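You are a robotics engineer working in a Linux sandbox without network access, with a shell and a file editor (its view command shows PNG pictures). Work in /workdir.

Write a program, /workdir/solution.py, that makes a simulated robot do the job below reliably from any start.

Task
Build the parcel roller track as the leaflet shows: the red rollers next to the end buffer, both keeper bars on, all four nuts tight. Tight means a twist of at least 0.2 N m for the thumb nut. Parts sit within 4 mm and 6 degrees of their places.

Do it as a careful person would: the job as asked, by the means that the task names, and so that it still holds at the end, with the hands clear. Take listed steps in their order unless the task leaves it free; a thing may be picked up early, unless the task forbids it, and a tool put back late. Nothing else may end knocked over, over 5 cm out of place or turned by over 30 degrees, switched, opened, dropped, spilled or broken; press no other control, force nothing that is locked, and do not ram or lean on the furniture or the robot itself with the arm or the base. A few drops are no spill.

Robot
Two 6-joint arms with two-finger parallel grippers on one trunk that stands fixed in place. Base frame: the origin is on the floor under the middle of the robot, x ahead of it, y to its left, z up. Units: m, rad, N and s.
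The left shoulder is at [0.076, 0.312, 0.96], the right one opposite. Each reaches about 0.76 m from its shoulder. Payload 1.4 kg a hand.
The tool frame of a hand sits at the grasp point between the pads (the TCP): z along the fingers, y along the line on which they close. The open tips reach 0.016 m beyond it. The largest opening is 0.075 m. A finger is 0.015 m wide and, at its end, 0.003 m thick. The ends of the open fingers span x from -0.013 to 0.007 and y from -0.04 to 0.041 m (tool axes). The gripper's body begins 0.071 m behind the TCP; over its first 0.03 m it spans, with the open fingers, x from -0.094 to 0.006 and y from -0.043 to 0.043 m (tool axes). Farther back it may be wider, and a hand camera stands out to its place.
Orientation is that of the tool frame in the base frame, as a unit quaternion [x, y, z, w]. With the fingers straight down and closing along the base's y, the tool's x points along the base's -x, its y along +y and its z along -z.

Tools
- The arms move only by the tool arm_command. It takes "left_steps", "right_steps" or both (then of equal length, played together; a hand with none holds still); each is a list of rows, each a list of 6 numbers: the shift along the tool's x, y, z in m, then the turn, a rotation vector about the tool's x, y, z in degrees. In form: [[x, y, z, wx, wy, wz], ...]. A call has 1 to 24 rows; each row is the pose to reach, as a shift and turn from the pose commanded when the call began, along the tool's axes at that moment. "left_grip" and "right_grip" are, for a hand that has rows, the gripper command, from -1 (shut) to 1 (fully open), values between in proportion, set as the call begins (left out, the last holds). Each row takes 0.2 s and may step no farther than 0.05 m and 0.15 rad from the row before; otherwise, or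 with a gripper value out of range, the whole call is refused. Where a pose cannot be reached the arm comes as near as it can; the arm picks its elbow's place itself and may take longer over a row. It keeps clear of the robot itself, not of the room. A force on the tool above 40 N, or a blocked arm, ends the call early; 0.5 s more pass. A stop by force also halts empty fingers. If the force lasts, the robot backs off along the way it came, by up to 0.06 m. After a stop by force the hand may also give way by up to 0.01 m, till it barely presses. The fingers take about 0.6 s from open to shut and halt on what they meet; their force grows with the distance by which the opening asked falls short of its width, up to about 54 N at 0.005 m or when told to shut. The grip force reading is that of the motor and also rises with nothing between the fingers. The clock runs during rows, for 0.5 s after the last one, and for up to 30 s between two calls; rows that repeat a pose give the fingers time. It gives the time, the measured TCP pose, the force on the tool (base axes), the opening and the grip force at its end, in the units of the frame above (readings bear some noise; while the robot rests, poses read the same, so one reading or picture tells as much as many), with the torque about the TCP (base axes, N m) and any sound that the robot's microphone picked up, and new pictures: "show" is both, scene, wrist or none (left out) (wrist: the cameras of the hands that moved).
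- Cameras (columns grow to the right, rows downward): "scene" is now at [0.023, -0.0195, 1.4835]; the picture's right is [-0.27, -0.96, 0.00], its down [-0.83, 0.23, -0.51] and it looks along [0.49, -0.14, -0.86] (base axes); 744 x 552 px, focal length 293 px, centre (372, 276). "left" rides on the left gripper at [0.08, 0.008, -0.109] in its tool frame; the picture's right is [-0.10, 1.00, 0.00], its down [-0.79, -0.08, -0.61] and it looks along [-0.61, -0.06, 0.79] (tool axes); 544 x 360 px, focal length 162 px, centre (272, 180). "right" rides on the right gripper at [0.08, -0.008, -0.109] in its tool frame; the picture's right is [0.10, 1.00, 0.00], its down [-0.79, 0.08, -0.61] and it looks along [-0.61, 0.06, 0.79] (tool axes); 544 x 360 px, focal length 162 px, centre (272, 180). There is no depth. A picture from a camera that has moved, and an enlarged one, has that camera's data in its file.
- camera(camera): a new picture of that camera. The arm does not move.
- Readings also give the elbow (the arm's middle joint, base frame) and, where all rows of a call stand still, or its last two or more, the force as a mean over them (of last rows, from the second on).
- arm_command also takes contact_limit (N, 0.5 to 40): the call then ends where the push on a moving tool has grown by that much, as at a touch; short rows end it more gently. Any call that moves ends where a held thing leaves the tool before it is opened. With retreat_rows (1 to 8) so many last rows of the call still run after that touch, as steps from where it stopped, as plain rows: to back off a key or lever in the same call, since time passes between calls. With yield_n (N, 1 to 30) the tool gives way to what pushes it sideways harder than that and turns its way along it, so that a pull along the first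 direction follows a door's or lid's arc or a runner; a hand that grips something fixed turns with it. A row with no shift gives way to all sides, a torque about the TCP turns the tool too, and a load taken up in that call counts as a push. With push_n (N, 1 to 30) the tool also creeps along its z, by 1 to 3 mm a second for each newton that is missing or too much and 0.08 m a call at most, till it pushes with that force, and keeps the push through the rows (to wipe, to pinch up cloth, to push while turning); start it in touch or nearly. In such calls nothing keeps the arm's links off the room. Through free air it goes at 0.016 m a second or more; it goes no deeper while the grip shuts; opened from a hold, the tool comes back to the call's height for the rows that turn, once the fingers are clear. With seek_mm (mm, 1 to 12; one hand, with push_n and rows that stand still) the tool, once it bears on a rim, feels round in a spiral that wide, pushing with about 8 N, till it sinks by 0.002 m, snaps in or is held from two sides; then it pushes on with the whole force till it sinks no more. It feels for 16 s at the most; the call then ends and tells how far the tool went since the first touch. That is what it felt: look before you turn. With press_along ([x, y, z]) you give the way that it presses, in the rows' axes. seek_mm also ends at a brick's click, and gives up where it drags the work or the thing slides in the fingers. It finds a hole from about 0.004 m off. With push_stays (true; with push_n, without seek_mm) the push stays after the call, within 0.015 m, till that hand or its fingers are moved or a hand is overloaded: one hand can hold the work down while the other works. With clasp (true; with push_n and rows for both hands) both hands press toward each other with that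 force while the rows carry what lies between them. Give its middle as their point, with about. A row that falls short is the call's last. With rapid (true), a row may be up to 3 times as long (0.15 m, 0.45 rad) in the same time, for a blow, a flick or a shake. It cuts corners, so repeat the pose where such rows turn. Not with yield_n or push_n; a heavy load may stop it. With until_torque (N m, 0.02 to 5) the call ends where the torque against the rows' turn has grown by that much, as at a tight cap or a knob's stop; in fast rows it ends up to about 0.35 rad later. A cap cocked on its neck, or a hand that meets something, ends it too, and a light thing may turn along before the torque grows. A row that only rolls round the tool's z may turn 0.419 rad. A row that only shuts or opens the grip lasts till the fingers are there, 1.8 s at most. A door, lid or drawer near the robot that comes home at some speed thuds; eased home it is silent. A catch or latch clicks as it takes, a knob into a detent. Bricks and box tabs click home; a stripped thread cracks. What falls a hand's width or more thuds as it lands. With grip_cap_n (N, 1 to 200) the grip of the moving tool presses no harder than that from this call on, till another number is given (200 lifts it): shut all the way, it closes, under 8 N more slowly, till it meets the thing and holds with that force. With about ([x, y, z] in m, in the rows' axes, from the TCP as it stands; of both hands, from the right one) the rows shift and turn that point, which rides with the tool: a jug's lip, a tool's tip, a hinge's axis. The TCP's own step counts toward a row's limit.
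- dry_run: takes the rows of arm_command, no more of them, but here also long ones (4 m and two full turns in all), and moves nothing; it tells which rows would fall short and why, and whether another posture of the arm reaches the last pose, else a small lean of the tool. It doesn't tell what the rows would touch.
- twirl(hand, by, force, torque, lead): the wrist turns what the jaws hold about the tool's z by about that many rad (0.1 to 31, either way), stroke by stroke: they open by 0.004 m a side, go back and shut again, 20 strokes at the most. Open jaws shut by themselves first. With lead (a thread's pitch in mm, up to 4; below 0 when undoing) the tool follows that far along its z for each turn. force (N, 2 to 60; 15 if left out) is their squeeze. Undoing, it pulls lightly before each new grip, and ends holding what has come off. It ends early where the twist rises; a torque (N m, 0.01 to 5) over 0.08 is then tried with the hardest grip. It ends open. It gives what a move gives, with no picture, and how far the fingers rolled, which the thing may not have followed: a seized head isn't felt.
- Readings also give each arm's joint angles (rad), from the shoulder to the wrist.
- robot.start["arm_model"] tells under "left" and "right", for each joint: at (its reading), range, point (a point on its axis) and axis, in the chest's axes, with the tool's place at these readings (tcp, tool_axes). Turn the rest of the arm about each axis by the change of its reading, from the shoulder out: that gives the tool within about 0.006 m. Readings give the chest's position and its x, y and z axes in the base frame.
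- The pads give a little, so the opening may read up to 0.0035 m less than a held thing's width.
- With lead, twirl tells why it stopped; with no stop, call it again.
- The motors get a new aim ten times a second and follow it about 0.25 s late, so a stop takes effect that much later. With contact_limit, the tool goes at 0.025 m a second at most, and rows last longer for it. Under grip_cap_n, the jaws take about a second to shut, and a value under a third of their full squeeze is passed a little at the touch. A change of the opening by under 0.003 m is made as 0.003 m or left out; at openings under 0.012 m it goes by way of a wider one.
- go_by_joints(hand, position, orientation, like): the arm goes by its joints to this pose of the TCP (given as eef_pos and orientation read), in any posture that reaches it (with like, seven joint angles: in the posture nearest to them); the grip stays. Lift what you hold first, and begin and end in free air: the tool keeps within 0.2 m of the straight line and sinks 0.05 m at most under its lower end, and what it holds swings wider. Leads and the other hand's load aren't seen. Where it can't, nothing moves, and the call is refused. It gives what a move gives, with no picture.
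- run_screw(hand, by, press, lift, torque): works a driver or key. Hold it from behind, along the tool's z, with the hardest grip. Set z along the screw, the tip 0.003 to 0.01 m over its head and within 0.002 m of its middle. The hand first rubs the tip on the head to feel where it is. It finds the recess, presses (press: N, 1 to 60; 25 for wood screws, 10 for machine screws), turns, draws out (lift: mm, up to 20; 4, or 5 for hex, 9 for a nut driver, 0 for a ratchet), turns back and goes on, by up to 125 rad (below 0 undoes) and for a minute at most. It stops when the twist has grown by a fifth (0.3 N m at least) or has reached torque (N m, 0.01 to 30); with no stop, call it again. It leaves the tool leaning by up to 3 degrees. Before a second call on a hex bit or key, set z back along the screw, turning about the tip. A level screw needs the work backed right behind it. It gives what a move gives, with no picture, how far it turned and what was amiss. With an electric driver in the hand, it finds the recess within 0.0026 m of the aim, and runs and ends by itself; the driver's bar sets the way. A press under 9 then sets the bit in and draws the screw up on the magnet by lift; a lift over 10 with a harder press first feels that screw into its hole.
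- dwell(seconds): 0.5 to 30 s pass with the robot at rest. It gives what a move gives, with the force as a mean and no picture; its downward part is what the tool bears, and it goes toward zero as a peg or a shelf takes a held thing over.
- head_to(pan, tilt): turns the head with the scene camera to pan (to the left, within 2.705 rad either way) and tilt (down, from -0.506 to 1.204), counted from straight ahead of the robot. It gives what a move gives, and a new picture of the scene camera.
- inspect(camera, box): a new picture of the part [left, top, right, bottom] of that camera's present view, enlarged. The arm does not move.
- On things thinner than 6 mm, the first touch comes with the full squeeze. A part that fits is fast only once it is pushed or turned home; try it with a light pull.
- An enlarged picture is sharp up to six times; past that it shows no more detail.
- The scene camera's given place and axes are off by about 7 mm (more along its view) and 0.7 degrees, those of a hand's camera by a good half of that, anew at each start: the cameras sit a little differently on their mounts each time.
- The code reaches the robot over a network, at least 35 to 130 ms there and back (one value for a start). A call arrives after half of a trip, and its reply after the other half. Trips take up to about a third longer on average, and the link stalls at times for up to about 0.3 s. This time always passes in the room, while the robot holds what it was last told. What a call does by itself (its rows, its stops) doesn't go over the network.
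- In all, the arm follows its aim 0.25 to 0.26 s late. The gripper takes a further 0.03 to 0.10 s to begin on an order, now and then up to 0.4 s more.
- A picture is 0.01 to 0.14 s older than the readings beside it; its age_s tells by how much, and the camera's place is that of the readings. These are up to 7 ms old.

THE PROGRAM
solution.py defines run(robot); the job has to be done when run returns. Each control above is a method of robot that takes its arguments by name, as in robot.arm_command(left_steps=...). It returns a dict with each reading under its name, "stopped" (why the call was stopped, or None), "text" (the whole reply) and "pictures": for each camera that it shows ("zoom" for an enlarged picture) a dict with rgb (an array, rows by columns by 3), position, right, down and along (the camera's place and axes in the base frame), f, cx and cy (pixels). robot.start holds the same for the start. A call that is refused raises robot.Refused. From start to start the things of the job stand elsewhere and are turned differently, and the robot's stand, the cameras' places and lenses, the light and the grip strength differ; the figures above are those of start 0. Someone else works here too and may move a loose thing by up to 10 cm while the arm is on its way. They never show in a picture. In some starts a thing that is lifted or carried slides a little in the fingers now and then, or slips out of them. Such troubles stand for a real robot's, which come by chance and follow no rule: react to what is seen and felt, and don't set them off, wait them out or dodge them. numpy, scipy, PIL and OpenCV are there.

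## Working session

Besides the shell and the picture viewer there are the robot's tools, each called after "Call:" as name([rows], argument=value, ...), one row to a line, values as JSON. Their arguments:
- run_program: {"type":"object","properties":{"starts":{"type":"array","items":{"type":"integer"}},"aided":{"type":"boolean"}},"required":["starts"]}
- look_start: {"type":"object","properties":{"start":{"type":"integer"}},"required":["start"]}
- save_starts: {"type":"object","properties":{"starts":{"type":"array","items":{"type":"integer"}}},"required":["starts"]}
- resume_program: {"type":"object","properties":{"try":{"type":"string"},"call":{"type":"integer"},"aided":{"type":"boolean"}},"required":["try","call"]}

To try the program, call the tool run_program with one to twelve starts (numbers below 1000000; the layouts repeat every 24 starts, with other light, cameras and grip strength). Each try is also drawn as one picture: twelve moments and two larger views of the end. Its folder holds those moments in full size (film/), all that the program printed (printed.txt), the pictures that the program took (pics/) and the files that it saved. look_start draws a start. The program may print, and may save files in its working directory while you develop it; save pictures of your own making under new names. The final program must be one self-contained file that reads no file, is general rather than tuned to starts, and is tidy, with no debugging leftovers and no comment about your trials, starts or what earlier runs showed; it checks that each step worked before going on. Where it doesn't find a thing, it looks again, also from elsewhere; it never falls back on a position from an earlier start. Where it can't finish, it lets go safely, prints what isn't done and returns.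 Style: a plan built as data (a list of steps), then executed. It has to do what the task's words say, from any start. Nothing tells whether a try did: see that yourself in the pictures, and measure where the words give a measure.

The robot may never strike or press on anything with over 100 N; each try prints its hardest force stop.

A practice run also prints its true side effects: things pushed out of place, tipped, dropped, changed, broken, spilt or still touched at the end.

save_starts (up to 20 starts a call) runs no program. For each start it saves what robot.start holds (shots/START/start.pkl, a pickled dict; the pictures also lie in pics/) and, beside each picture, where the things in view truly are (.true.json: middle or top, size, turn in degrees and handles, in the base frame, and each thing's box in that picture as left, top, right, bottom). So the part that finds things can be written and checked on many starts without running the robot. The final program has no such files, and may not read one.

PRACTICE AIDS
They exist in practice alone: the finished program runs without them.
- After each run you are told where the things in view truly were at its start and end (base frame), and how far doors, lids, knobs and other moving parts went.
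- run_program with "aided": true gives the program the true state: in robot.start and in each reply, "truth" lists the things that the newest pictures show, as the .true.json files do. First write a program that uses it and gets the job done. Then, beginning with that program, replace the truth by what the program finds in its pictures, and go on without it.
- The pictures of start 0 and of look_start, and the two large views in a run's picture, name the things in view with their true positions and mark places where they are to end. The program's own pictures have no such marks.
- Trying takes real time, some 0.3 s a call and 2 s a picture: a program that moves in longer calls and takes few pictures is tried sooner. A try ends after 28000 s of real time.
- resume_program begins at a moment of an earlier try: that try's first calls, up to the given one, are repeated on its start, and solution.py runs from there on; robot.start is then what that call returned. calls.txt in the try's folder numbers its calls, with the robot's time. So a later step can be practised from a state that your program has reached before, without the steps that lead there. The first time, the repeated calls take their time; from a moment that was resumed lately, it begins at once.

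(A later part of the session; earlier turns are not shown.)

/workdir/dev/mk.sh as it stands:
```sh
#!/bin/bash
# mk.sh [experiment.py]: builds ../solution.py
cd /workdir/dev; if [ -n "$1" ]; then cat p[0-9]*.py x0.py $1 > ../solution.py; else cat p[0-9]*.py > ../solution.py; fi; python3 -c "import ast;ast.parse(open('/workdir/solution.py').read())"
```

```bash
cd /workdir/dev && cat p6_robot.py p7_scene.py
```

```text
# ---------------------------------------------------------------- the robot

DOWN = np.diag([-1.0, 1.0, -1.0])


def tool_turn(yaw=0.0, lean=0.0, tip=0.0):
    """Fingers down, leaning away from the camera's side by lean, then tipped sideways about the yawed x."""
    return turn(EZ * yaw) @ turn(EX * tip) @ turn(-EY * lean) @ DOWN


def between(A, B, share):
    """A pose on the way from A to B, whose yaw never passes behind the arm."""
    a, b = (Rotation.from_matrix(T[:3, :3] @ DOWN).as_euler("ZXY") for T in (A, B))
    R = Rotation.from_euler("ZXY", a + share * (b - a)).as_matrix() @ DOWN
    return pose(A[:3, 3] + share * (B[:3, 3] - A[:3, 3]), R)


class Hand(Thing):
    """An arm's hand: where it is told to be (aim), where it reads (read) and where it truly is (T).

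    The error of the reading is learnt from the hand's pictures, by a Kalman filter over the offsets of the six joints,
    the offset of the arm's foot, and a local rest that fades as the hand moves on.
    """

    SPREAD = np.r_[doubt(0, 2)[3:], doubt(0, 2)[3:], doubt(12, 0.8), doubt(1.5, 0.4)]
    WIDEST = 0.075

    def __init__(self, start, side):
        super().__init__("hand", np.eye(4))
        self.side, self.outward = side, 1 if side == "left" else -1
        self.chain = Chain(start, side)
        self.fingers = [Thing("finger", np.eye(4), self, FINGERS[s]) for s in FINGERS]
        self.error, self.error_cov = np.zeros(18), np.diag(self.SPREAD ** 2)
        self.note(start)
        self.aim, self.last_look, self.aim_known, self.calibrated = self.read, self.read, True, False
        self.camera = Thing("camera", told_pose(start["pictures"][side]), self)

    def note(self, reply):
        side = self.side
        self.read = pose(reply[side + "_eef_pos"], Rotation.from_quat(reply[side + "_orientation"]).as_matrix())
        self.opening = reply[side + "_opening"]
        self.force, self.torque = np.array(reply[side + "_force"]), np.array(reply[side + "_torque"])
        self.local = self.truly(self.read)
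        for s, finger in zip(FINGERS, self.fingers):
            finger.local = pose(EY * s * self.opening / 2)

    def effect(self, read):
        """How the error's 18 numbers move the tool at this reading."""
        foot = np.eye(6)
        foot[:3, 3:] = -skew(read[:3, 3] - self.chain.base)
        return np.c_[self.chain.jacobian(self.chain.solve(read)[0]), foot, np.eye(6)]

    def truly(self, read):
        return nudged(read, self.effect(read) @ self.error)

    def reading_for(self, T, rounds=3):
        read = T
        for _ in range(rounds):
            read = nudged(T, -self.effect(read) @ self.error)
        return read

    def room(self, T):
        return self.chain.solve(self.reading_for(T, 1))[1]

    def learn(self):
        """Takes the pose that a fit has just given the hand into the filter."""
        way = gap(self.last_look, self.read)
        keep = np.r_[np.ones(12), np.full(6, np.exp(-0.15 - length(way[:3]) / 0.1 - length(way[3:]) / 0.5))]
        error = keep * self.error
        cov = self.error_cov * np.outer(keep, keep) + np.diag((1 - keep ** 2) * self.SPREAD ** 2)
        H, axes = self.effect(self.read), np.kron(np.eye(2), self.T[:3, :3])
        found = gap(self.read, self.T)
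        gain = cov @ H.T @ np.linalg.inv(H @ cov @ H.T + axes @ self.cov @ axes.T)
        self.error, self.error_cov = error + gain @ (found - H @ error), cov - gain @ H @ cov
        self.error[12:] += found - H @ self.error
        self.last_look = self.read

    def unsure(self):
        """The doubt about the hand's pose, along its own axes."""
        H = np.kron(np.eye(2), self.T[:3, :3].T) @ self.effect(self.read)
        return np.hypot(np.sqrt(np.diag(H @ self.error_cov @ H.T)), doubt(2.5, 0.7))


class Body:
    """The robot's calls, with moves given as lists of poses."""

    def __init__(self, robot):
        self.robot, self.reply = robot, robot.start
        self.hands = [Hand(robot.start, side) for side in HANDS]
        self.greens = {}

    def call(self, name, **arguments):
        self.reply = getattr(self.robot, name)(**arguments)
        if "left_eef_pos" in self.reply:
            for hand in self.hands:
                hand.note(self.reply)
        return self.reply

    def picture(self, name, camera, box=None):
        """A new picture of a camera, or of a box in its view."""
        if box is None:
            shot = self.call("camera", camera=name)["pictures"][name]
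        else:
            shot = self.call("inspect", camera=name, box=[int(edge) for edge in box])["pictures"]["zoom"]
        return self.developed(name, shot, camera)

    def developed(self, name, shot, camera):
        green = table_colour(shot["rgb"])
        if green is not None:
            self.greens[name] = green
        return Picture(shot, camera, self.greens.get(name, np.array([100.0, 130.0, 110.0])))

    def play(self, rows, opening=None, **options):
        """Sends each hand its list of aims, one a row. Tells why the arms stopped early, if they did."""
        count = len(next(iter(rows.values())))
        for first in range(0, count, 24):
            arguments = dict(options)
            for hand, aims in rows.items():
                steps = [inv(hand.aim) @ aim for aim in aims[first:first + 24]]
                arguments[hand.side + "_steps"] = [np.r_[D[:3, 3], turn_of(D) / DEG].tolist() for D in steps]
                if opening is not None:
                    arguments[hand.side + "_grip"] = 2 * opening / Hand.WIDEST - 1
            stopped = self.call("arm_command", **arguments)["stopped"]
            for hand, aims in rows.items():
                hand.aim = hand.read if stopped else aims[first:first + 24][-1]
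                hand.aim_known &= not stopped
            if stopped:
                return stopped
        return None

    def move(self, ways, speed=0.15, rest=0, **options):
        """Takes each hand's aim through its list of poses, in step with the other hand's."""
        rows = {hand: [] for hand in ways}
        ends = [{hand: hand.aim for hand in ways}] + [dict(zip(ways, poses)) for poses in zip(*ways.values())]
        for begin, end in zip(ends, ends[1:]):
            gaps = [gap(between(begin[hand], end[hand], k / 4), between(begin[hand], end[hand], (k + 1) / 4))
                    for hand in ways for k in range(4)]
            count = int(4 * max(max(length(g[:3]) / (0.2 * speed), length(g[3:]) / 0.14) for g in gaps)) + 1
            for hand in ways:
                rows[hand] += [between(begin[hand], end[hand], (k + 1) / count) for k in range(count)]
        return self.play({hand: aims + aims[-1:] * rest for hand, aims in rows.items()}, **options)


# ---------------------------------------------------------------- what lies where

def on_frame(x, y, z):
    return pose(np.array([x, y, z]) * MM)


ROLLER_SEATS = [on_frame(x, 0, AXLE_Z) for x in SLOTS]
BAR_SEATS = [on_frame(np.mean(STUDS), y, RAIL_TOP + 8) for y in (-RAIL_Y, RAIL_Y)]
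NUT_SEATS = [on_frame(x, y, RAIL_TOP + 16 + 9) for y in (-RAIL_Y, RAIL_Y) for x in STUDS]
BUFFER_SEAT = on_frame(PIN_X, 0, TIE_TOP + 25)
RACK_SEATS = [on_frame(x, 0, RACK_AXLE_Z) for x in RACK_SLOTS]
ROLLERS = ("steel", "red")
KIT = {"frame": 1, "rack": 2, "steel": 6, "red": 2, "bar": 2, "nut": 4, "buffer": 1}
COLOURS = {"frame": BLUE, "rack": WOOD, "steel": STEEL, "red": RED, "bar": YELLOW, "nut": BLACK, "buffer": BLACK}


def colour_match(picture, things, thing):
    """How well the picture's colours agree with the thing's, where it should be in sight (0 to 1)."""
    (shape, T), = picture.place([thing])
    outline = np.clip(picture.project(apply(T, shape.points)), 0, picture.size - 1)
    grid = np.stack(np.meshgrid(*np.linspace(outline.min(0), outline.max(0), 45).T), -1).reshape(-1, 2)
    rays = picture.rays(grid)
    depth, colour, _ = cast([(shape, T)], rays)
    hit = np.flatnonzero(np.isfinite(depth))
    hit = hit[depth[hit] < cast(picture.place([t for t in things if t is not thing]), rays[hit])[0]]
    if len(hit) < 10:
        return 0.0
    return likeness(picture.sample(grid[None, hit], 1)[0], picture.green)[np.arange(len(hit)), colour[hit]].mean()


class Scene:
    """The parts on the table, found in the scene camera's picture and followed up in the hands' pictures."""

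    USUAL_HEIGHT = 0.74     # of a workbench: the first guess, which the fit corrects

    def __init__(self, body):
        self.body, self.parts = body, []
        self.table = Thing("table", pose(EZ * self.USUAL_HEIGHT))
        self.eye, self.box, self.outline, self.levelled = None, None, None, False

    @property
    def things(self):
        return self.parts + [t for hand in self.body.hands for t in [hand] + hand.fingers]

    @property
    def frame(self):
        return next(iter(self.all("frame")), None)

    def all(self, *kinds):
        return [part for part in self.parts if part.kind in kinds]

    def add(self, kind, local, parent):
        self.parts.append(Thing(kind, parent.T @ local, parent))
        return self.parts[-1]

    def remove(self, part):
        self.parts = [other for other in self.parts if part not in other.line]

    def at(self, holder, seat):
        """The part that sits in a seat of the frame or a rack."""
        return next((part for part in self.parts
                     if part.parent is holder and length((part.local[:3, 3] - seat[:3, 3])[:2]) < 6 * MM), None)

    def on_level(self, picture, pixels, height):
        """Where the pixels' rays meet the level at that height over the table (x, y)."""
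        T = picture.camera.T
        rays = picture.rays(pixels) @ T[:3, :3].T
        return T[:2, 3] + rays[:, :2] * ((self.table.p[2] + height - T[2, 3]) / np.minimum(rays[:, 2], -0.05))[:, None]

    def table_mask(self, picture, like):
        lit = (like[..., TABLE] > 0.6) & (picture.rgb[..., 1] > 0.6 * picture.green[1])
        lit = cv2.morphologyEx(lit.astype(np.uint8), cv2.MORPH_OPEN, np.ones((5, 5), np.uint8))
        outlines = cv2.findContours(lit, cv2.RETR_EXTERNAL, cv2.CHAIN_APPROX_SIMPLE)[0]
        mask = np.zeros(lit.shape, np.uint8)
        if outlines:
            largest = max(map(cv2.contourArea, outlines))
            hull = cv2.convexHull(np.vstack([o for o in outlines if cv2.contourArea(o) > 0.05 * largest]))
            self.outline = self.on_level(picture, hull[:, 0] + 0.5, 0).astype(np.float32)
            cv2.fillConvexPoly(mask, hull, 1)
        return mask > 0

    def patches(self, picture, mask, height, join):
        """The patches of a mask that no known thing explains, as rectangles on a level: middle, size and yaw."""
        known = np.isfinite(cast(picture.place(self.things), picture.rays(np.c_[columns, rows] + 0.5))[0])
        mask = mask.astype(np.uint8)
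        mask[rows[known], columns[known]] = 0
        mask = cv2.morphologyEx(mask, cv2.MORPH_OPEN, np.ones((3, 3), np.uint8))
        width = 2 * int(join * picture.f / 2) + 1
        count, labels = cv2.connectedComponents(cv2.dilate(mask, np.ones((width, width), np.uint8)))
        points, labels = self.on_level(picture, np.c_[columns, rows] + 0.5, height), labels[rows, columns]
        for label in np.argsort(-np.bincount(labels, minlength=count)):
            if (labels == label).sum() > (0.012 * picture.f) ** 2:
                middle, (a, b), angle = cv2.minAreaRect(points[labels == label].astype(np.float32))
                yield np.array(middle), np.array([max(a, b), min(a, b)]), (angle + 90 * (a < b)) * DEG

    def guesses(self, picture, kind, mask):
        """Poses on the table that the unexplained patches of the kind's colour suggest."""
        shape = SHAPES[kind]
        size = shape.high - shape.low
        rest = {"frame": 0, "rack": 0, "nut": 9 * MM}.get(kind, -shape.low[2])
        own, join = np.sort(size[:2])[::-1], {"frame": 0.03, "rack": 0.035}.get(kind, 0.002)
        turns = {"frame": (0, np.pi), "rack": (0, np.pi / 2)}.get(kind, (np.pi / 2 * (size[1] > size[0]),))
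        for middle, seen, yaw in self.patches(picture, mask, rest + (shape.high + shape.low)[2] / 2, join):
            if 0.55 * own[0] < seen[0] < 1.3 * own[0] + size[2]:
                spare = seen - own - np.clip(seen - own, 0, size[2])
                options = [(0, -s / 2, s / 2) if abs(s) > 0.015 else (0,) for s in spare]
                yield [flat_pose([*middle, rest], yaw) @ flat_pose([x, y, 0], extra)
                       for x in options[0] for y in options[1] for extra in turns]

    def fill(self, picture, holder, seats, kinds):
        """Adds the parts that the picture shows in a holder's empty seats."""
        for seat in seats:
            if not self.at(holder, seat):
                matches = [colour_match(picture, self.things, Thing(kind, holder.T @ seat)) for kind in kinds]
                if max(matches) > 0.55:
                    self.add(kinds[np.argmax(matches)], seat, holder)

    def tried(self, picture, kind, local):
        """Fits a part from a guess. Gives its score, and the part with what it holds."""
        part = self.add(kind, local, self.table)
        doubts = {part: flat_doubt(10, 0 if kind == "nut" else 8)}
        if kind == "frame" and not self.levelled:
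            doubts[picture.camera] = doubt((0, 0, 15), 0)
        level = picture.camera.local
        fit([picture], self.things, doubts, (0.025, 0.014, 0.008), [part])
        if kind == "rack":
            self.fill(picture, part, RACK_SEATS, ROLLERS)
        elif kind == "frame":
            self.fill(picture, part, BAR_SEATS, ("bar",))
            self.fill(picture, part, ROLLER_SEATS, ROLLERS)
            if all(self.at(part, seat) for seat in BAR_SEATS):
                self.fill(picture, part, NUT_SEATS, ("nut",))
                self.fill(picture, part, [BUFFER_SEAT], ("buffer",))
        group = [other for other in self.parts if part in other.line]
        score = fit([picture], self.things, doubts, (0.006, 0.004), group) * colour_match(picture, self.things, part)
        self.remove(part)
        level, picture.camera.local = picture.camera.local, level
        return score, group, level

    def find_all(self, picture):
        """Forgets what is not in a hand, and finds it anew."""
        self.parts = [part for part in self.parts if part.parent in self.body.hands]
        like = likeness(cv2.GaussianBlur(picture.rgb, (0, 0), 0.8), picture.green)
        inside = self.table_mask(picture, like)
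        for kind in ("frame", "rack", "bar", "buffer", "nut", "red", "steel"):
            mask = (like[..., COLOURS[kind]] > 0.5) & inside
            while len(self.all(kind)) < KIT[kind]:
                found = [max((self.tried(picture, kind, T) for T in options), key=lambda trial: trial[0])
                         for options in list(self.guesses(picture, kind, mask))[:8]]
                found = sorted((trial for trial in found if trial[0] > 0.3), key=lambda trial: -trial[0])
                if not found:
                    break
                for score, group, picture.camera.local in found[:KIT[kind] - len(self.all(kind))]:
                    self.parts += group
                    group[0].score = score
        doubts = {part: flat_doubt(3, 0 if part.kind == "nut" else 2) for part in self.parts if part.parent is self.table}
        if self.frame and not self.levelled:
            doubts.update({self.table: doubt((0, 0, 3), 0), picture.camera: doubt(7, 0.5)})
            self.levelled = True
        if doubts:
            fit([picture], self.things, doubts, (0.008, 0.005, 0.004))

    def aim_head(self, pan):
        """Turns the head to the table, and picks the part of its view round the blue frame."""
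        shot = self.body.call("head_to", pan=pan, tilt=0.98)["pictures"]["scene"]
        self.eye, self.levelled = Thing("camera", told_pose(shot)), False
        picture = self.body.developed("scene", shot, self.eye)
        like = likeness(cv2.GaussianBlur(picture.rgb, (0, 0), 0.8), picture.green)
        self.parts, self.box = [], None
        mask = (like[..., BLUE] > 0.5) & self.table_mask(picture, like)
        for middle, size, _ in self.patches(picture, mask, 0.03, 0.03):
            if size[0] > 0.3:
                corners = [[*middle + (x, y), self.table.p[2]] for x in (-0.26, 0.3) for y in (-0.56, 0.56)]
                pixels = picture.project(apply(inv(self.eye.T), corners))
                half = picture.size / 2 * min(1, (np.ptp(pixels, axis=0) / picture.size).max())
                centre = np.clip((pixels.min(0) + pixels.max(0)) / 2, half, picture.size - half)
                self.box = np.r_[centre - half, centre + half]
                return

    def survey(self):
        if self.eye is None:
            self.aim_head(0.0)
        self.find_all(self.body.picture("scene", self.eye, self.box))

    def missing(self):
        return [kind for kind in KIT if kind != "rack" and len(self.all(kind)) < KIT[kind]]

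    def look(self, hands, zoom_on=None):
        """Fits the hands, what they hold and the parts near them to new pictures of the hands' cameras."""
        pictures = [self.body.picture(hand.side, hand.camera) for hand in hands]
        near = [part for part in self.parts
                if any(part.shape.distance(apply(inv(part.T), [hand.p]))[0] < 0.22 for hand in hands)]
        doubts = {hand: hand.unsure() for hand in hands}
        for part in near:
            spin = 0 if part.kind == "nut" else 1
            if part.parent is self.table:
                doubts[part] = flat_doubt(2, spin)
            elif part.parent in hands:
                doubts[part] = doubt(3, (3, 3 * (part.kind not in ROLLERS), 3 * spin))
            elif part.kind in ROLLERS:
                doubts[part] = doubt((0.3, 1.5, 0.2), (0.1, 0, 0.2))
        before, best = {thing: thing.local for thing in doubts}, None
        for attempt, shift in enumerate([0 * EX, 0 * EX, EX, -EX, EZ, -EZ, EY, -EY]):
            for thing in doubts:
                thing.local = shifted(before[thing], 0.012 * shift * (thing in hands))
            wide = attempt or any(doubts[hand][3:].max() > 1.5 * DEG for hand in hands)
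            share = fit(pictures, self.things, doubts, (0.14, 0.09) * bool(wide) + (0.05, 0.025, 0.012), near)
            if not best or share > best[0]:
                best = share, {thing: thing.local for thing in doubts}
            if share > 0.72:
                break
        for thing, local in best[1].items():
            thing.local = local
        share = fit(pictures, self.things, doubts, (0.012,), near)
        self.attempts = attempt + 1
        for hand, picture in zip(hands, pictures):
            if not hand.calibrated:
                self.calibrate(hand, picture)
            hand.learn()
        self.pictures = pictures
        return share

    def calibrate(self, hand, picture):
        """Finds where the camera truly sits on the hand, from the outlines of the fingers."""
        lens = Thing("camera", hand.camera.T)
        picture.camera, before = lens, hand.T
        if fit([picture], self.things, {hand: doubt(4, 0)}, (0.06, 0.04, 0.02, 0.015), hand.fingers) > 0.5:
            hand.camera.put(lens.T)
            hand.calibrated = True
        picture.camera = hand.camera
```

```bash
cd /workdir/dev && cat p8_moves.py p9_job.py x0.py e5.py lib.py replay.py
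```

```text
# ---------------------------------------------------------------- moves among the parts

class Trouble(Exception):
    """A step did not go as planned."""


def way_out(T):
    """The steepest way up in which the pads slide along what is between them."""
    return unit(EZ - T[:3, 1] * T[2, 1])


class Worker:
    """Reaching, taking and letting go, each checked by the readings or a picture."""

    CARRY = 0.115       # height of the TCP over the table on the way

    def __init__(self, robot):
        self.body = Body(robot)
        self.scene = Scene(self.body)
        self.hands = self.body.hands

    def held(self, hand):
        return next((part for part in self.scene.parts if part.parent is hand), None)

    def lifted(self, T, height=CARRY):
        return shifted(T, EZ * max(0.0, self.scene.table.p[2] + height - T[2, 3]))

    def clearance(self, T, opening, but=()):
        """How far a hand at T stays from the table and the parts."""
        skin = apply(T, hand_skin(opening))
        room = skin[:, 2].min() - self.scene.table.p[2]
        for part in self.scene.parts:
            if part not in but and part.parent not in self.hands:
                points = apply(inv(part.T), skin)
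                points = points[np.all((points > part.shape.low - 0.01) & (points < part.shape.high + 0.01), 1)]
                room = min(room, part.shape.distance(points).min(initial=1))
        return room

    def ease(self, hand, T, opening, but=()):
        """How easy it is to work at T: 0 with room all round, less as reach or clearance get tight, or None."""
        reach = min(hand.room(T), hand.room(self.lifted(T)) + 0.004)
        clear = self.clearance(T, opening, but) if reach > 0.006 else 0
        if clear < 0.5 * MM:
            return None
        return 4 * min(0, reach / 0.03 - 1) + 4 * min(0, clear / (4 * MM) - 1)

    def move(self, ways, **options):
        """Takes the hands through lists of true poses."""
        stopped = self.body.move({hand: [hand.reading_for(T) for T in way] for hand, way in ways.items()}, **options)
        if stopped:
            raise Trouble(f"a move was stopped: {stopped}")

    def travel(self, goals, **options):
        """Up, across and down to the goals. Hands that have none get out of the way first."""
        self.park([hand for hand in self.hands if hand not in goals])
        self.move({hand: [self.lifted(hand.T), self.lifted(T), T] for hand, T in goals.items()}, **options)
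        for hand in goals:
            if not hand.aim_known or length(gap(hand.aim, hand.read)[:3]) > 0.012:
                hand.aim, hand.aim_known = hand.read, True

    def park(self, hands):
        homes = {hand: pose((0.25, 0.47 * hand.outward, self.scene.table.p[2] + 0.25),
                            tool_turn(0.5 * hand.outward, 0.2)) for hand in hands}
        homes = {hand: T for hand, T in homes.items() if length(hand.p - T[:3, 3]) > 0.04}
        if homes:
            self.move({hand: [self.lifted(hand.T), self.lifted(shifted(hand.T, -0.04 * EX), 0.15), T]
                       for hand, T in homes.items()}, speed=0.22)

    def step_to(self, goals, speed=0.05, **options):
        """Moves the aims by what the hands lack to their goals."""
        ways = {hand: [nudged(hand.aim, gap(hand.read, hand.reading_for(T)))] for hand, T in goals.items()}
        stopped = self.body.move(ways, speed=speed, **options)
        if stopped:
            raise Trouble(f"a move was stopped: {stopped}")

    def settle(self, goals, within, tries=4):
        """Corrects until the hands are at their goals, within the given shifts and turns in the base's axes."""
        for _ in range(tries):
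            off = {hand: T for hand, T in goals.items() if np.any(np.abs(gap(hand.T, T)) > within)}
            if not off:
                return True
            self.step_to(off)
        return False

    def grip(self, hands, opening):
        self.body.play({hand: [hand.aim] for hand in hands}, opening=opening)

    def see(self, hands, *parts):
        """Looks with the hands' cameras, and makes sure that the parts are where they were thought to be."""
        self.scene.look(hands)
        for part in parts:
            if part.sought < 12 or part.share < 0.5:
                raise Trouble(f"the {part.kind} is not where it was ({part.seen} of {part.sought} edge points)")

    def take(self, part, grasps, opening, width, hover):
        """Takes a part; grasps gives each hand's pose in the part's axes."""
        hands = list(grasps)

        def goals(back=0.0):
            return {hand: shifted(part.T @ G, back * way_out(part.T @ G)) for hand, G in grasps.items()}

        if not all(hand.calibrated for hand in hands):
            self.travel({hand: self.lifted(T) for hand, T in goals(hover).items()}, opening=opening)
            self.see(hands, part)
            self.move({hand: [T] for hand, T in goals(hover).items()})
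        else:
            self.travel(goals(hover), opening=opening)
        self.see(hands, part)
        self.settle(goals(hover), doubt((2, 2, 6), 1.5), 2)
        self.step_to(goals())
        self.settle(goals(), doubt((2.5, 2.5, 2), 1.5), 2)
        self.note("at grasp", goals())
        if any(length(hand.p - T[:3, 3]) > 6 * MM for hand, T in goals().items()):
            raise Trouble(f"the fingers do not get down round the {part.kind}")
        self.grip(hands, 0)
        if any(not width - 5 * MM < hand.opening < width + 3 * MM for hand in hands):
            raise Trouble(f"the fingers did not shut on the {part.kind}")
        part.put(part.T, hands[0])
        part.local[1, 3] -= (part.local @ grasps[hands[0]])[1, 3]

    def let_go(self, part, holder, hands, opening, back):
        self.grip(hands, opening)
        part.put(part.T, holder)
        self.move({hand: [shifted(hand.T, back * way_out(hand.T))] for hand in hands}, speed=0.08)

    def note(self, text, goals):
        for hand, T in goals.items():
            print(f"  {self.body.reply.get('time', 0):.0f} {text} {hand.side[0]} off {fmt(gap(T, hand.T))} | lag {fmt(gap(hand.aim, hand.read))} F {hand.force} open {hand.opening}")


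# ---------------------------------------------------------------- the steps of the job

ROLLER_WIDTH, ROLLER_OPENING = 0.0282, 0.039


class Job(Worker):

    def roller_move(self, hand, roller, holder, seat, start=None):
        """The easiest way for a hand to move a roller into a seat: (ease, grasp, seat as turned for it), or None."""
        start = roller.T if start is None else start
        toward = np.sign(start[:3, 1] @ (hand.chain.base - start[:3, 3]))
        target = holder.T @ seat
        target = target @ flat_pose((0, 0, 0), np.pi * (np.sign(target[:3, 1] @ (hand.chain.base - target[:3, 3])) != toward))
        best = None
        for offset in (0, 15, 30):
            for lean in (20, 10, 0, 30, 37):
                base = -abs(lean - 15) / 25 - offset / 20
                if best and base <= best[0]:
                    continue
                G = pose(np.array([0, toward * offset, 6]) * MM, tool_turn(-toward * np.pi / 2, lean * DEG))
                ends = [self.easiest_spin(hand, T, G, roller) for T in (start, target)]
                if all(ends) and (not best or base + ends[0][0] + ends[1][0] > best[0]):
                    best = base + ends[0][0] + ends[1][0], ends[0][1] @ G, inv(holder.T) @ target @ ends[1][1] @ inv(ends[0][1])
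        return best

    def easiest_spin(self, hand, T, G, roller):
        """A roller may be held from any side: the easiest turn of the grasp G about its axis."""
        best = None
        for angle in (0, 10, -10, 20, -20, 30, -30):
            if not best or -abs(angle) / 15 > best[0]:
                spin = pose(R=turn(EY * angle * DEG))
                ease = self.ease(hand, T @ spin @ G, ROLLER_OPENING, [roller])
                if ease is not None and (not best or ease - abs(angle) / 15 > best[0]):
                    best = ease - abs(angle) / 15, spin
        return best

    def carry_roller(self, hand, roller, holder, seat, move):
        _, grasp, turned_seat = move
        self.take(roller, {hand: grasp}, ROLLER_OPENING, ROLLER_WIDTH, 0.035)

        def goal(height):
            return {hand: shifted(holder.T @ turned_seat @ inv(roller.local), EZ * height)}

        self.move({hand: [shifted(hand.T, 0.03 * EZ)]}, speed=0.08)
        self.travel(goal(0.028))
        self.see([hand], roller, holder)
        print("  in hand", fmt(gap(inv(grasp), roller.local)), roller.share, holder.share)
        self.settle(goal(0.028), doubt((2, 2, 8), 1), 2)
        self.step_to(goal(0.012))
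        self.settle(goal(0.012), doubt((1.5, 1, 3), 0.6), 3)
        self.note("over slot", goal(0.012))
        self.step_to(goal(-0.003))
        self.note("in slot", goal(0))
        self.let_go(roller, holder, [hand], ROLLER_OPENING, 0.035)
        roller.local = seat
        self.see([hand], roller)
        print("  seated", fmt(gap(seat, roller.local)), roller.share)

    def deliver(self, rollers, holder, seat):
        """Brings one of the rollers into a seat, by way of a free slot of the frame if one hand cannot do it."""
        scene = self.scene
        for group in rollers:
            options = [(move, hand, roller) for roller in group for hand in self.hands
                       if (move := self.roller_move(hand, roller, holder, seat))]
            if options:
                move, hand, roller = max(options, key=lambda option: option[0][0])
                print("move", hand.side, roller.kind, roller.p, "ease %.2f" % move[0])
                return self.carry_roller(hand, roller, holder, seat, move)
        options = []
        for roller in [roller for group in rollers for roller in group]:
            for stop in (stop for stop in ROLLER_SEATS if stop is not seat and not scene.at(scene.frame, stop)):
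                for first, second in (self.hands, self.hands[::-1]):
                    there = self.roller_move(first, roller, scene.frame, stop)
                    onward = there and self.roller_move(second, roller, holder, seat, scene.frame.T @ stop)
                    if onward:
                        options.append((there[0] + onward[0], first, roller, stop, there))
        if not options:
            raise Trouble("no hand reaches both a roller and its slot")
        ease, hand, roller, stop, move = max(options, key=lambda option: option[0])
        print("relay", hand.side, roller.kind, roller.p, "ease %.2f" % ease, stop[0, 3])
        self.carry_roller(hand, roller, scene.frame, stop, move)
        self.deliver([[roller]], holder, seat)

    def spare(self, kind):
        """The rollers of a kind that are not yet in a slot of their own: those at the buffer's end, and the others."""
        frame = self.scene.frame
        placed = [self.scene.at(frame, seat) for seat in (ROLLER_SEATS[6:] if kind == "red" else ROLLER_SEATS[:6])]
        loose = [roller for roller in self.scene.all(kind) if roller not in placed]
        return [[roller for roller in loose if ((inv(frame.T) @ roller.T)[0, 3] > 0.1) == end] for end in (True, False)]

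    def roller(self, kind, slot):
        frame, seat = self.scene.frame, ROLLER_SEATS[slot]
        if not self.scene.at(frame, seat):
            self.deliver(self.spare(kind), frame, seat)

    def gather_reds(self):
        """Moves the red rollers to the rack at the buffer's end, while there are slots free to hand them over in."""
        scene = self.scene
        rack = max(scene.all("rack"), key=lambda rack: (inv(scene.frame.T) @ rack.T)[0, 3])
        for roller in self.spare("red")[1]:
            self.deliver([[roller]], rack, next(seat for seat in RACK_SEATS if not scene.at(rack, seat)))


# ---- development aids
import pickle as _pk
np.set_printoptions(precision=4,suppress=True,linewidth=170)
class Logged:
    def __init__(s,robot): s._r=robot; s.start=robot.start; s.Refused=robot.Refused; s.log=[]
    def __getattr__(s,name):
        def f(**k):
            r=getattr(s._r,name)(**k); s.log.append(dict(name=name,args=k,reply=r)); return r
        return f
    def save(s): _pk.dump(dict(start=s.start,log=s.log),open('log.pkl','wb'))
U=np.r_[[1000]*3,[180/np.pi]*3]
def fmt(g): return ' '.join('%5.1f'%v for v in g*U[:len(g)])
def run(robot):
    robot=Logged(robot)
    try:
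        j=Job(robot)
        j.park(j.hands); j.scene.survey(); print('missing',j.scene.missing(),j.scene.frame.p)
        j.roller('steel',5)
        j.gather_reds()
        for k in (3,4,2,1,0): j.roller('steel',k)
        for k in (6,7): j.roller('red',k)
        j.park(j.hands)
        for h in j.hands: print(h.side,h.error[:6]/DEG,fmt(h.error[6:12]),fmt(h.error[12:]),h.camera.local[:3,3])
    finally:
        robot.save()
import glob as _g, os as _o
for _f in sorted(_g.glob(_o.path.dirname(_o.path.abspath(__file__))+'/p[0-9]*.py')):
    exec(compile(open(_f).read(),_f,'exec'))
np.set_printoptions(precision=4,suppress=True,linewidth=170)
import pickle
def load(n,name='log.pkl'):
    return pickle.load(open(_g.glob(f'/workdir/runs/{n:03d}_*/{name}')[0],'rb'))
def overlay(picture,things,mag=2,reach=4,wanted=None):
    placed=picture.place(things)
    owner,local,X,across,be,af,sg=visible_edges(picture,placed,[i for i,t in enumerate(things) if (t in wanted if wanted else t.kind not in('hand','finger'))],1)
    im=cv2.resize(np.clip((picture.rgb/255)**0.8*255,0,255).astype(np.uint8),None,fx=mag,fy=mag,interpolation=cv2.INTER_CUBIC)
    if len(owner):
        px=picture.project(X); found,ok=find_edges(picture,px,across,be,af,sg,1,reach)
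        for p,f,o in zip(px,found,ok):
            c=(255,0,0) if not o else (0,255,0) if length(p-f)<1 else (255,255,0)
            cv2.circle(im,tuple(((p*mag-0.5)*16).astype(int)),12,c,-1,cv2.LINE_AA,4)
            if o and length(p-f)>=1: cv2.line(im,tuple((p*mag).astype(int)),tuple((f*mag).astype(int)),(255,0,255))
    return im
from mont import montage
def loads(n,s): return pickle.load(open(f'/workdir/runs/{n:03d}_start{s}/log.pkl','rb'))
"""replay.py RUN START [look numbers]: runs ../solution.py (or SRC) on a logged try; overlays of the looks go to /tmp/m.png"""
import sys,pickle,os,traceback
import lib
from mont import montage
run,start=int(sys.argv[1]),int(sys.argv[2]); want=[int(a) for a in sys.argv[3:]]
L=lib.loads(run,start)
class End(BaseException): pass
class Fake:
    class Refused(Exception): pass
    start=L['start']; i=0
    def __getattr__(s,name):
        def f(**k):
            if s.i>=len(L['log']) or L['log'][s.i]['name']!=name: raise End(f'call {s.i}: {name}')
            s.i+=1; return L['log'][s.i-1]['reply']
        return f
G={}; exec(compile(open(os.environ.get('SRC','/workdir/solution.py')).read(),'solution','exec'),G)
G['Logged'].save=lambda s:None
exec(open('/workdir/dev/lib.py').read().split('import pickle')[1].replace('from mont import montage',''),G)
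ims=[];labels=[];n=[0]; fake=Fake()
def hook(cls,name):
    old=getattr(cls,name)
    def new(s,*a,**k):
        before={h:h.T for h in s.body.hands}
        r=old(s,*a,**k); n[0]+=1
        pics=s.pictures if name=='look' else [a[0]]
        if os.environ.get('V'): print('   look',n[0],'call',fake.i,name,[G['fmt'](G['gap'](before[h],h.T)) for h in (a[0] if name=='look' else [])],r,getattr(s,'attempts',0))
        if n[0] in want:
            for p in pics:
                mag=float(os.environ.get('MAG',1.4))*544/p.size[0]
                ims.append(G['overlay'](p,s.things,mag=mag,wanted=[t for t in s.things if t.kind!='hand'])); labels.append(n[0])
        if want and n[0]>=max(want): raise End('done')
        return r
    setattr(cls,name,new)
hook(G['Scene'],'look'); hook(G['Scene'],'find_all')
os.chdir('/tmp')
try: G['run'](fake)
except End as e: print('end',e)
except Exception: traceback.print_exc(limit=-2)
if ims: montage(ims,min(2,len(ims)),'/tmp/m.png',labels)
```

```bash
cd /workdir/dev && ./mk.sh e5.py
```

```text
(no output)
```

Call:
run_program(starts=[2,0])

```text
start 2: the program ran to its end; ended at 264 s after 163 calls; force stops 0; side effects: none; picture: runs/009_start2/film.png
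truly, at the start (base frame, m): steel roller middle [0.58, 0.366, 0.765], turned -120.0 degrees; steel roller middle [0.558, 0.327, 0.765], turned -120.0 degrees; steel roller middle [0.513, 0.249, 0.765], turned -120.0 degrees; steel roller middle [0.467, -0.366, 0.765], turned -60.0 degrees; steel roller middle [0.512, -0.444, 0.765], turned -60.0 degrees; steel roller middle [0.534, -0.483, 0.765], turned -60.0 degrees; brake roller middle [0.535, 0.288, 0.765], turned -120.0 degrees; brake roller middle [0.49, -0.405, 0.765], turned -60.0 degrees; keeper bar middle [0.367, -0.047, 0.748], turned -89.0 degrees; keeper bar middle [0.417, -0.056, 0.748], turned -91.0 degrees; end buffer middle [0.674, -0.075, 0.765], turned -170.0 degrees; thumb nut middle [0.363, 0.191, 0.749], turned 156.0 degrees; thumb nut middle [0.362, 0.27, 0.749], turned 88.0 degrees; thumb nut middle [0.348, -0.295, 0.749], turned 71.0 degrees; thumb nut middle [0.35, -0.393, 0.749], turned -159.0 degrees; track frame middle [0.535, -0.062, 0.777], turned -90.0 degrees
truly, at the end (base frame, m): steel roller middle [0.535, 0.109, 0.78], turned -90.0 degrees; steel roller middle [0.535, 0.064, 0.78], turned -90.0 degrees; steel roller middle [0.536, 0.019, 0.78], turned -90.0 degrees; steel roller middle [0.535, -0.07, 0.78], turned -90.0 degrees; steel roller middle [0.535, -0.025, 0.78], turned -90.0 degrees; steel roller middle [0.534, -0.115, 0.78], turned -90.0 degrees; brake roller middle [0.536, -0.206, 0.78], turned -90.0 degrees; brake roller middle [0.535, -0.161, 0.78], turned -90.0 degrees; keeper bar middle [0.367, -0.047, 0.748], turned -89.0 degrees; keeper bar middle [0.417, -0.056, 0.748], turned -91.0 degrees; end buffer middle [0.674, -0.075, 0.765], turned -170.0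 degrees; thumb nut middle [0.363, 0.191, 0.749], turned 156.0 degrees; thumb nut middle [0.362, 0.27, 0.749], turned 88.0 degrees; thumb nut middle [0.348, -0.295, 0.749], turned 71.0 degrees; thumb nut middle [0.35, -0.393, 0.749], turned -159.0 degrees; roller rest middle [0.496, -0.423, 0.754], turned -61.0 degrees
.1  0.1] open 0.0391
  in hand  -0.2  -0.1   2.0  -0.1  -0.4  -0.1 0.8711656441717791 0.7302325581395349
  171 over slot l off   1.2  -0.2   1.6   0.0  -0.1   0.0 | lag  -3.8   2.2  -4.1   0.5   0.8  -0.1 F [ 1.7  0.3 -0.3] open 0.0269
  172 in slot l off   0.4  -0.6  -1.1   0.1  -0.1   0.0 | lag  -3.4   1.7  -2.2   0.5   0.7  -0.1 F [ 0.1  0.1 -1.1] open 0.0269
  seated   0.1  -0.4   0.0   0.0   0.0  -0.0 0.6733333333333333
move left steel [0.5693 0.3734 0.7649] ease -0.20
  186 at grasp l off  -0.2  -0.6  -0.6  -0.2   0.0   0.0 | lag  -0.8  -1.2   2.7  -0.3  -0.2  -0.0 F [-3.8 -1.  -0.3] open 0.0389
  in hand   0.5   0.0  -0.5  -0.2  -0.5  -0.1 0.8909090909090909 0.6198830409356725
  199 over slot l off  -0.9  -0.1  -1.9   0.1   0.1   0.2 | lag  -5.1   0.4  -2.6   0.2   1.3  -0.1 F [ 0.   0.  -1.6] open 0.0271
  200 in slot l off   1.1   0.1  -0.3  -0.0  -0.1   0.3 | lag  -4.1   0.6   0.2   0.1   1.1   0.3 F [-0.1  0.8 -0.6] open 0.0271
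  seated   0.0  -0.1  -0.0  -0.0  -0.0   0.1 0.6439393939393939
move right red [ 0.4726 -0.3962  0.7648] ease -0.20
  216 at grasp r off   1.7   0.0  -0.1  -0.1   0.1   0.0 | lag   0.1  -1.5   4.1  -0.5   0.0  -0.3 F [ 0.4 -0.8  0.7] open 0.0391
  in hand   0.6   0.2  -0.6   0.2  -1.2   0.2 0.689873417721519 0.7091836734693877
  228 over slot r off   0.3   0.1   2.9   0.0   0.1   0.1 | lag  -4.2  -2.1  -1.3  -0.1   0.8  -0.0 F [-2.3 -0.9 -0.5] open 0.0271
  229 in slot r off   1.2   0.1   0.3   0.1  -0.5   0.0 | lag  -3.0  -2.0   1.9   0.0   0.4   0.0 F [-1.3  0.3 -0.7] open 0.0271
  seated   0.1  -0.4   0.0   0.0  -0.0   0.0 0.6551724137931034
move right red [ 0.5136 -0.4763  0.7648] ease -0.20
  242 at grasp r off  -0.1   0.4  -1.0  -0.0   0.1   0.1 | lag  -0.0   0.9   1.8  -0.1   0.1   0.1 F [1.2 0.1 0.1] open 0.0391
  in hand  -1.5  -0.5  -1.3   0.4  -1.1   0.9 0.6369426751592356 0.6430678466076696
  254 over slot r off  -1.0   0.2  -0.8   0.0   0.2   0.1 | lag  -3.5  -3.8  -0.8   0.1   0.9  -0.3 F [-3.6 -0.8  0. ] open 0.0271
  255 in slot r off   1.8   0.1   2.2  -0.3  -0.7  -0.1 | lag  -1.6  -3.7   4.2  -0.2   0.2  -0.4 F [-0.9  0.7 -0.5] open 0.0271
  seated   0.1   0.2  -0.0   0.0   0.0   0.1 0.5241379310344828
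left [-0.2832  1.1865  1.0625  2.2795 -2.3643  2.0946]   5.6  13.7   2.7   0.4  -1.1   0.0   2.3  -2.2  -0.8  -0.0  -0.2  -0.4 [ 0.081   0.0072 -0.1061]
right [-0.402   0.1588  0.3435 -3.5512 -0.815   1.4531] -29.4   7.9   8.3  -0.2   0.1  -0.1   4.6   2.1  -0.2   0.1  -0.0   0.2 [ 0.0823 -0.0079 -0.1099]

start 0: the program ran to its end; ended at 230 s after 173 calls; force stops 0; side effects: none; picture: runs/009_start0/film.png
truly, at the start (base frame, m): steel roller middle [0.572, 0.327, 0.765], turned -100.0 degrees; steel roller middle [0.564, 0.283, 0.765], turned -100.0 degrees; steel roller middle [0.549, 0.194, 0.765], turned -100.0 degrees; steel roller middle [0.611, -0.401, 0.765], turned -77.0 degrees; steel roller middle [0.632, -0.489, 0.765], turned -77.0 degrees; steel roller middle [0.642, -0.533, 0.765], turned -77.0 degrees; brake roller middle [0.556, 0.239, 0.765], turned -100.0 degrees; brake roller middle [0.622, -0.445, 0.765], turned -77.0 degrees; keeper bar middle [0.353, -0.084, 0.748], turned -93.0 degrees; keeper bar middle [0.412, -0.099, 0.748], turned -94.0 degrees; end buffer middle [0.677, -0.297, 0.765], turned -171.0 degrees; thumb nut middle [0.389, 0.169, 0.749], turned -17.0 degrees; thumb nut middle [0.402, 0.253, 0.749], turned -78.0 degrees; thumb nut middle [0.447, -0.409, 0.749], turned -70.0 degrees; thumb nut middle [0.382, -0.408, 0.749], turned -25.0 degrees; pen tray middle [0.02, 0.686, 0.854], turned -44.0 degrees
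truly, at the end (base frame, m): steel roller middle [0.536, -0.031, 0.78], turned -90.0 degrees; steel roller middle [0.536, 0.014, 0.78], turned -90.0 degrees; steel roller middle [0.534, 0.06, 0.78], turned -90.0 degrees; steel roller middle [0.534, -0.165, 0.78], turned -90.0 degrees; steel roller middle [0.535, -0.075, 0.78], turned -90.0 degrees; steel roller middle [0.534, -0.12, 0.78], turned -90.0 degrees; brake roller middle [0.536, -0.211, 0.78], turned -90.0 degrees; brake roller middle [0.535, -0.255, 0.78], turned -90.0 degrees; keeper bar middle [0.353, -0.084, 0.748], turned -93.0 degrees; keeper bar middle [0.412, -0.099, 0.748], turned -94.0 degrees; end buffer middle [0.677, -0.297, 0.765], turned -171.0 degrees; thumb nut middle [0.389, 0.169, 0.749], turned -17.0 degrees; thumb nut middle [0.402, 0.253, 0.749], turned -78.0 degrees; thumb nut middle [0.447, -0.409, 0.749], turned -70.0 degrees; thumb nut middle [0.382, -0.408, 0.749], turned -25.0 degrees; roller rest middle [0.618, -0.465, 0.754], turned -76.0 degrees
 -0.3] open 0.0386
  in hand  -5.7  -3.0  -0.9  -0.6  -0.4  -1.0 0.7152317880794702 0.7641509433962265
  160 over slot l off   0.0  -0.1  -2.2   0.3   0.1  -0.0 | lag  -5.7   3.1  -9.3   1.0   1.3  -0.0 F [-1.6  1.3 -1.8] open 0.0269
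  161 in slot l off   2.8  -0.3   3.4  -0.2  -0.4   0.2 | lag  -2.9   3.0  -2.8   0.8   0.9   0.2 F [ 1.3 -0.1 -0.6] open 0.0271
  seated   0.1   0.7  -0.0   0.0   0.0   0.0 0.7034482758620689
move left steel [0.5562 0.1906 0.7646] ease -0.20
  170 at grasp l off   0.5  -0.4   0.3   0.1   0.1   0.0 | lag   0.8  -1.0   3.5   0.3  -0.4   0.1 F [-0.7 -0.9  0.5] open 0.0391
  in hand  -1.8  -3.5  -0.2   0.1  -0.7  -0.3 0.8095238095238095 0.691131498470948
  178 over slot l off   0.4  -0.8  -1.0  -0.0  -0.6  -0.1 | lag  -2.1   0.7  -3.6   0.2   0.4  -0.1 F [ 0.1  0.9 -1.3] open 0.0267
  178 in slot l off   1.1  -1.6   2.0  -0.4  -0.6  -0.1 | lag  -1.0  -0.9   1.5  -0.1  -0.1  -0.2 F [ 2.1 -0.5 -0.2] open 0.0267
  seated  -0.1  -1.4  -0.0   0.0   0.0  -0.1 0.5928571428571429
move right red [ 0.6173 -0.4046  0.764 ] ease -0.60
  195 at grasp r off   0.9  -0.0  -0.1  -0.1   0.2   0.2 | lag   1.7  -1.3   4.5  -0.4  -0.2  -0.1 F [ 0.6 -0.9 -0.1] open 0.0393
  in hand  -0.1  -0.2  -0.6   0.3  -0.9   0.5 0.8051948051948052 0.8463476070528967
  203 over slot r off  -0.6  -0.7  -0.8  -0.2  -0.1   0.1 | lag  -5.9  -1.6  -4.7  -0.2   1.1   0.0 F [ 0.2  0.2 -1.4] open 0.0271
  204 in slot r off   1.9   0.2  -0.5  -0.2  -0.3  -0.3 | lag  -4.0  -1.4  -2.1  -0.4   0.8  -0.3 F [-4.5 -1.2  1. ] open 0.0271
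  seated   0.2   0.3  -0.0  -0.0   0.0   0.1 0.7083333333333334
move right red [ 0.6289 -0.4497  0.7641] ease -0.60
  216 at grasp r off  -0.3   0.6   0.5   0.1   0.1  -0.0 | lag   1.6  -1.4   6.0   0.0  -0.1  -0.2 F [ 0.4 -0.4  1.1] open 0.0391
  in hand  -1.4  -0.1  -0.3   0.1  -0.7   0.4 0.7350993377483444 0.775811209439528
  223 over slot r off  -1.1   0.7  -1.3  -0.3   0.1   0.0 | lag  -5.2  -0.9  -7.2   0.1   1.6   0.5 F [-3.4 -1.  -0.8] open 0.0271
  224 in slot r off   1.3   0.1   2.4  -0.4  -0.6  -0.2 | lag  -4.0  -0.9  -1.6  -0.3   1.0   0.2 F [ 0.5  0.2 -0.1] open 0.0271
  seated   0.0  -0.4  -0.0   0.0  -0.0   0.0 0.5486111111111112
left [-0.2406  0.6417  1.1175 -0.5414 -0.0651 -2.0328]  19.4  -7.6  -1.9   0.3  -0.8   0.0   1.7  -2.8  -1.6   0.0   0.1  -0.1 [ 0.0823  0.0113 -0.1084]
right [ 0.6313  0.8365 -0.5132  5.1376  2.0238 -3.6611]  21.9  -1.3   3.0  -0.3  -0.3   0.1   3.2  -1.5   0.2  -0.1   0.0   0.5 [ 0.0853 -0.007  -0.1081]
```

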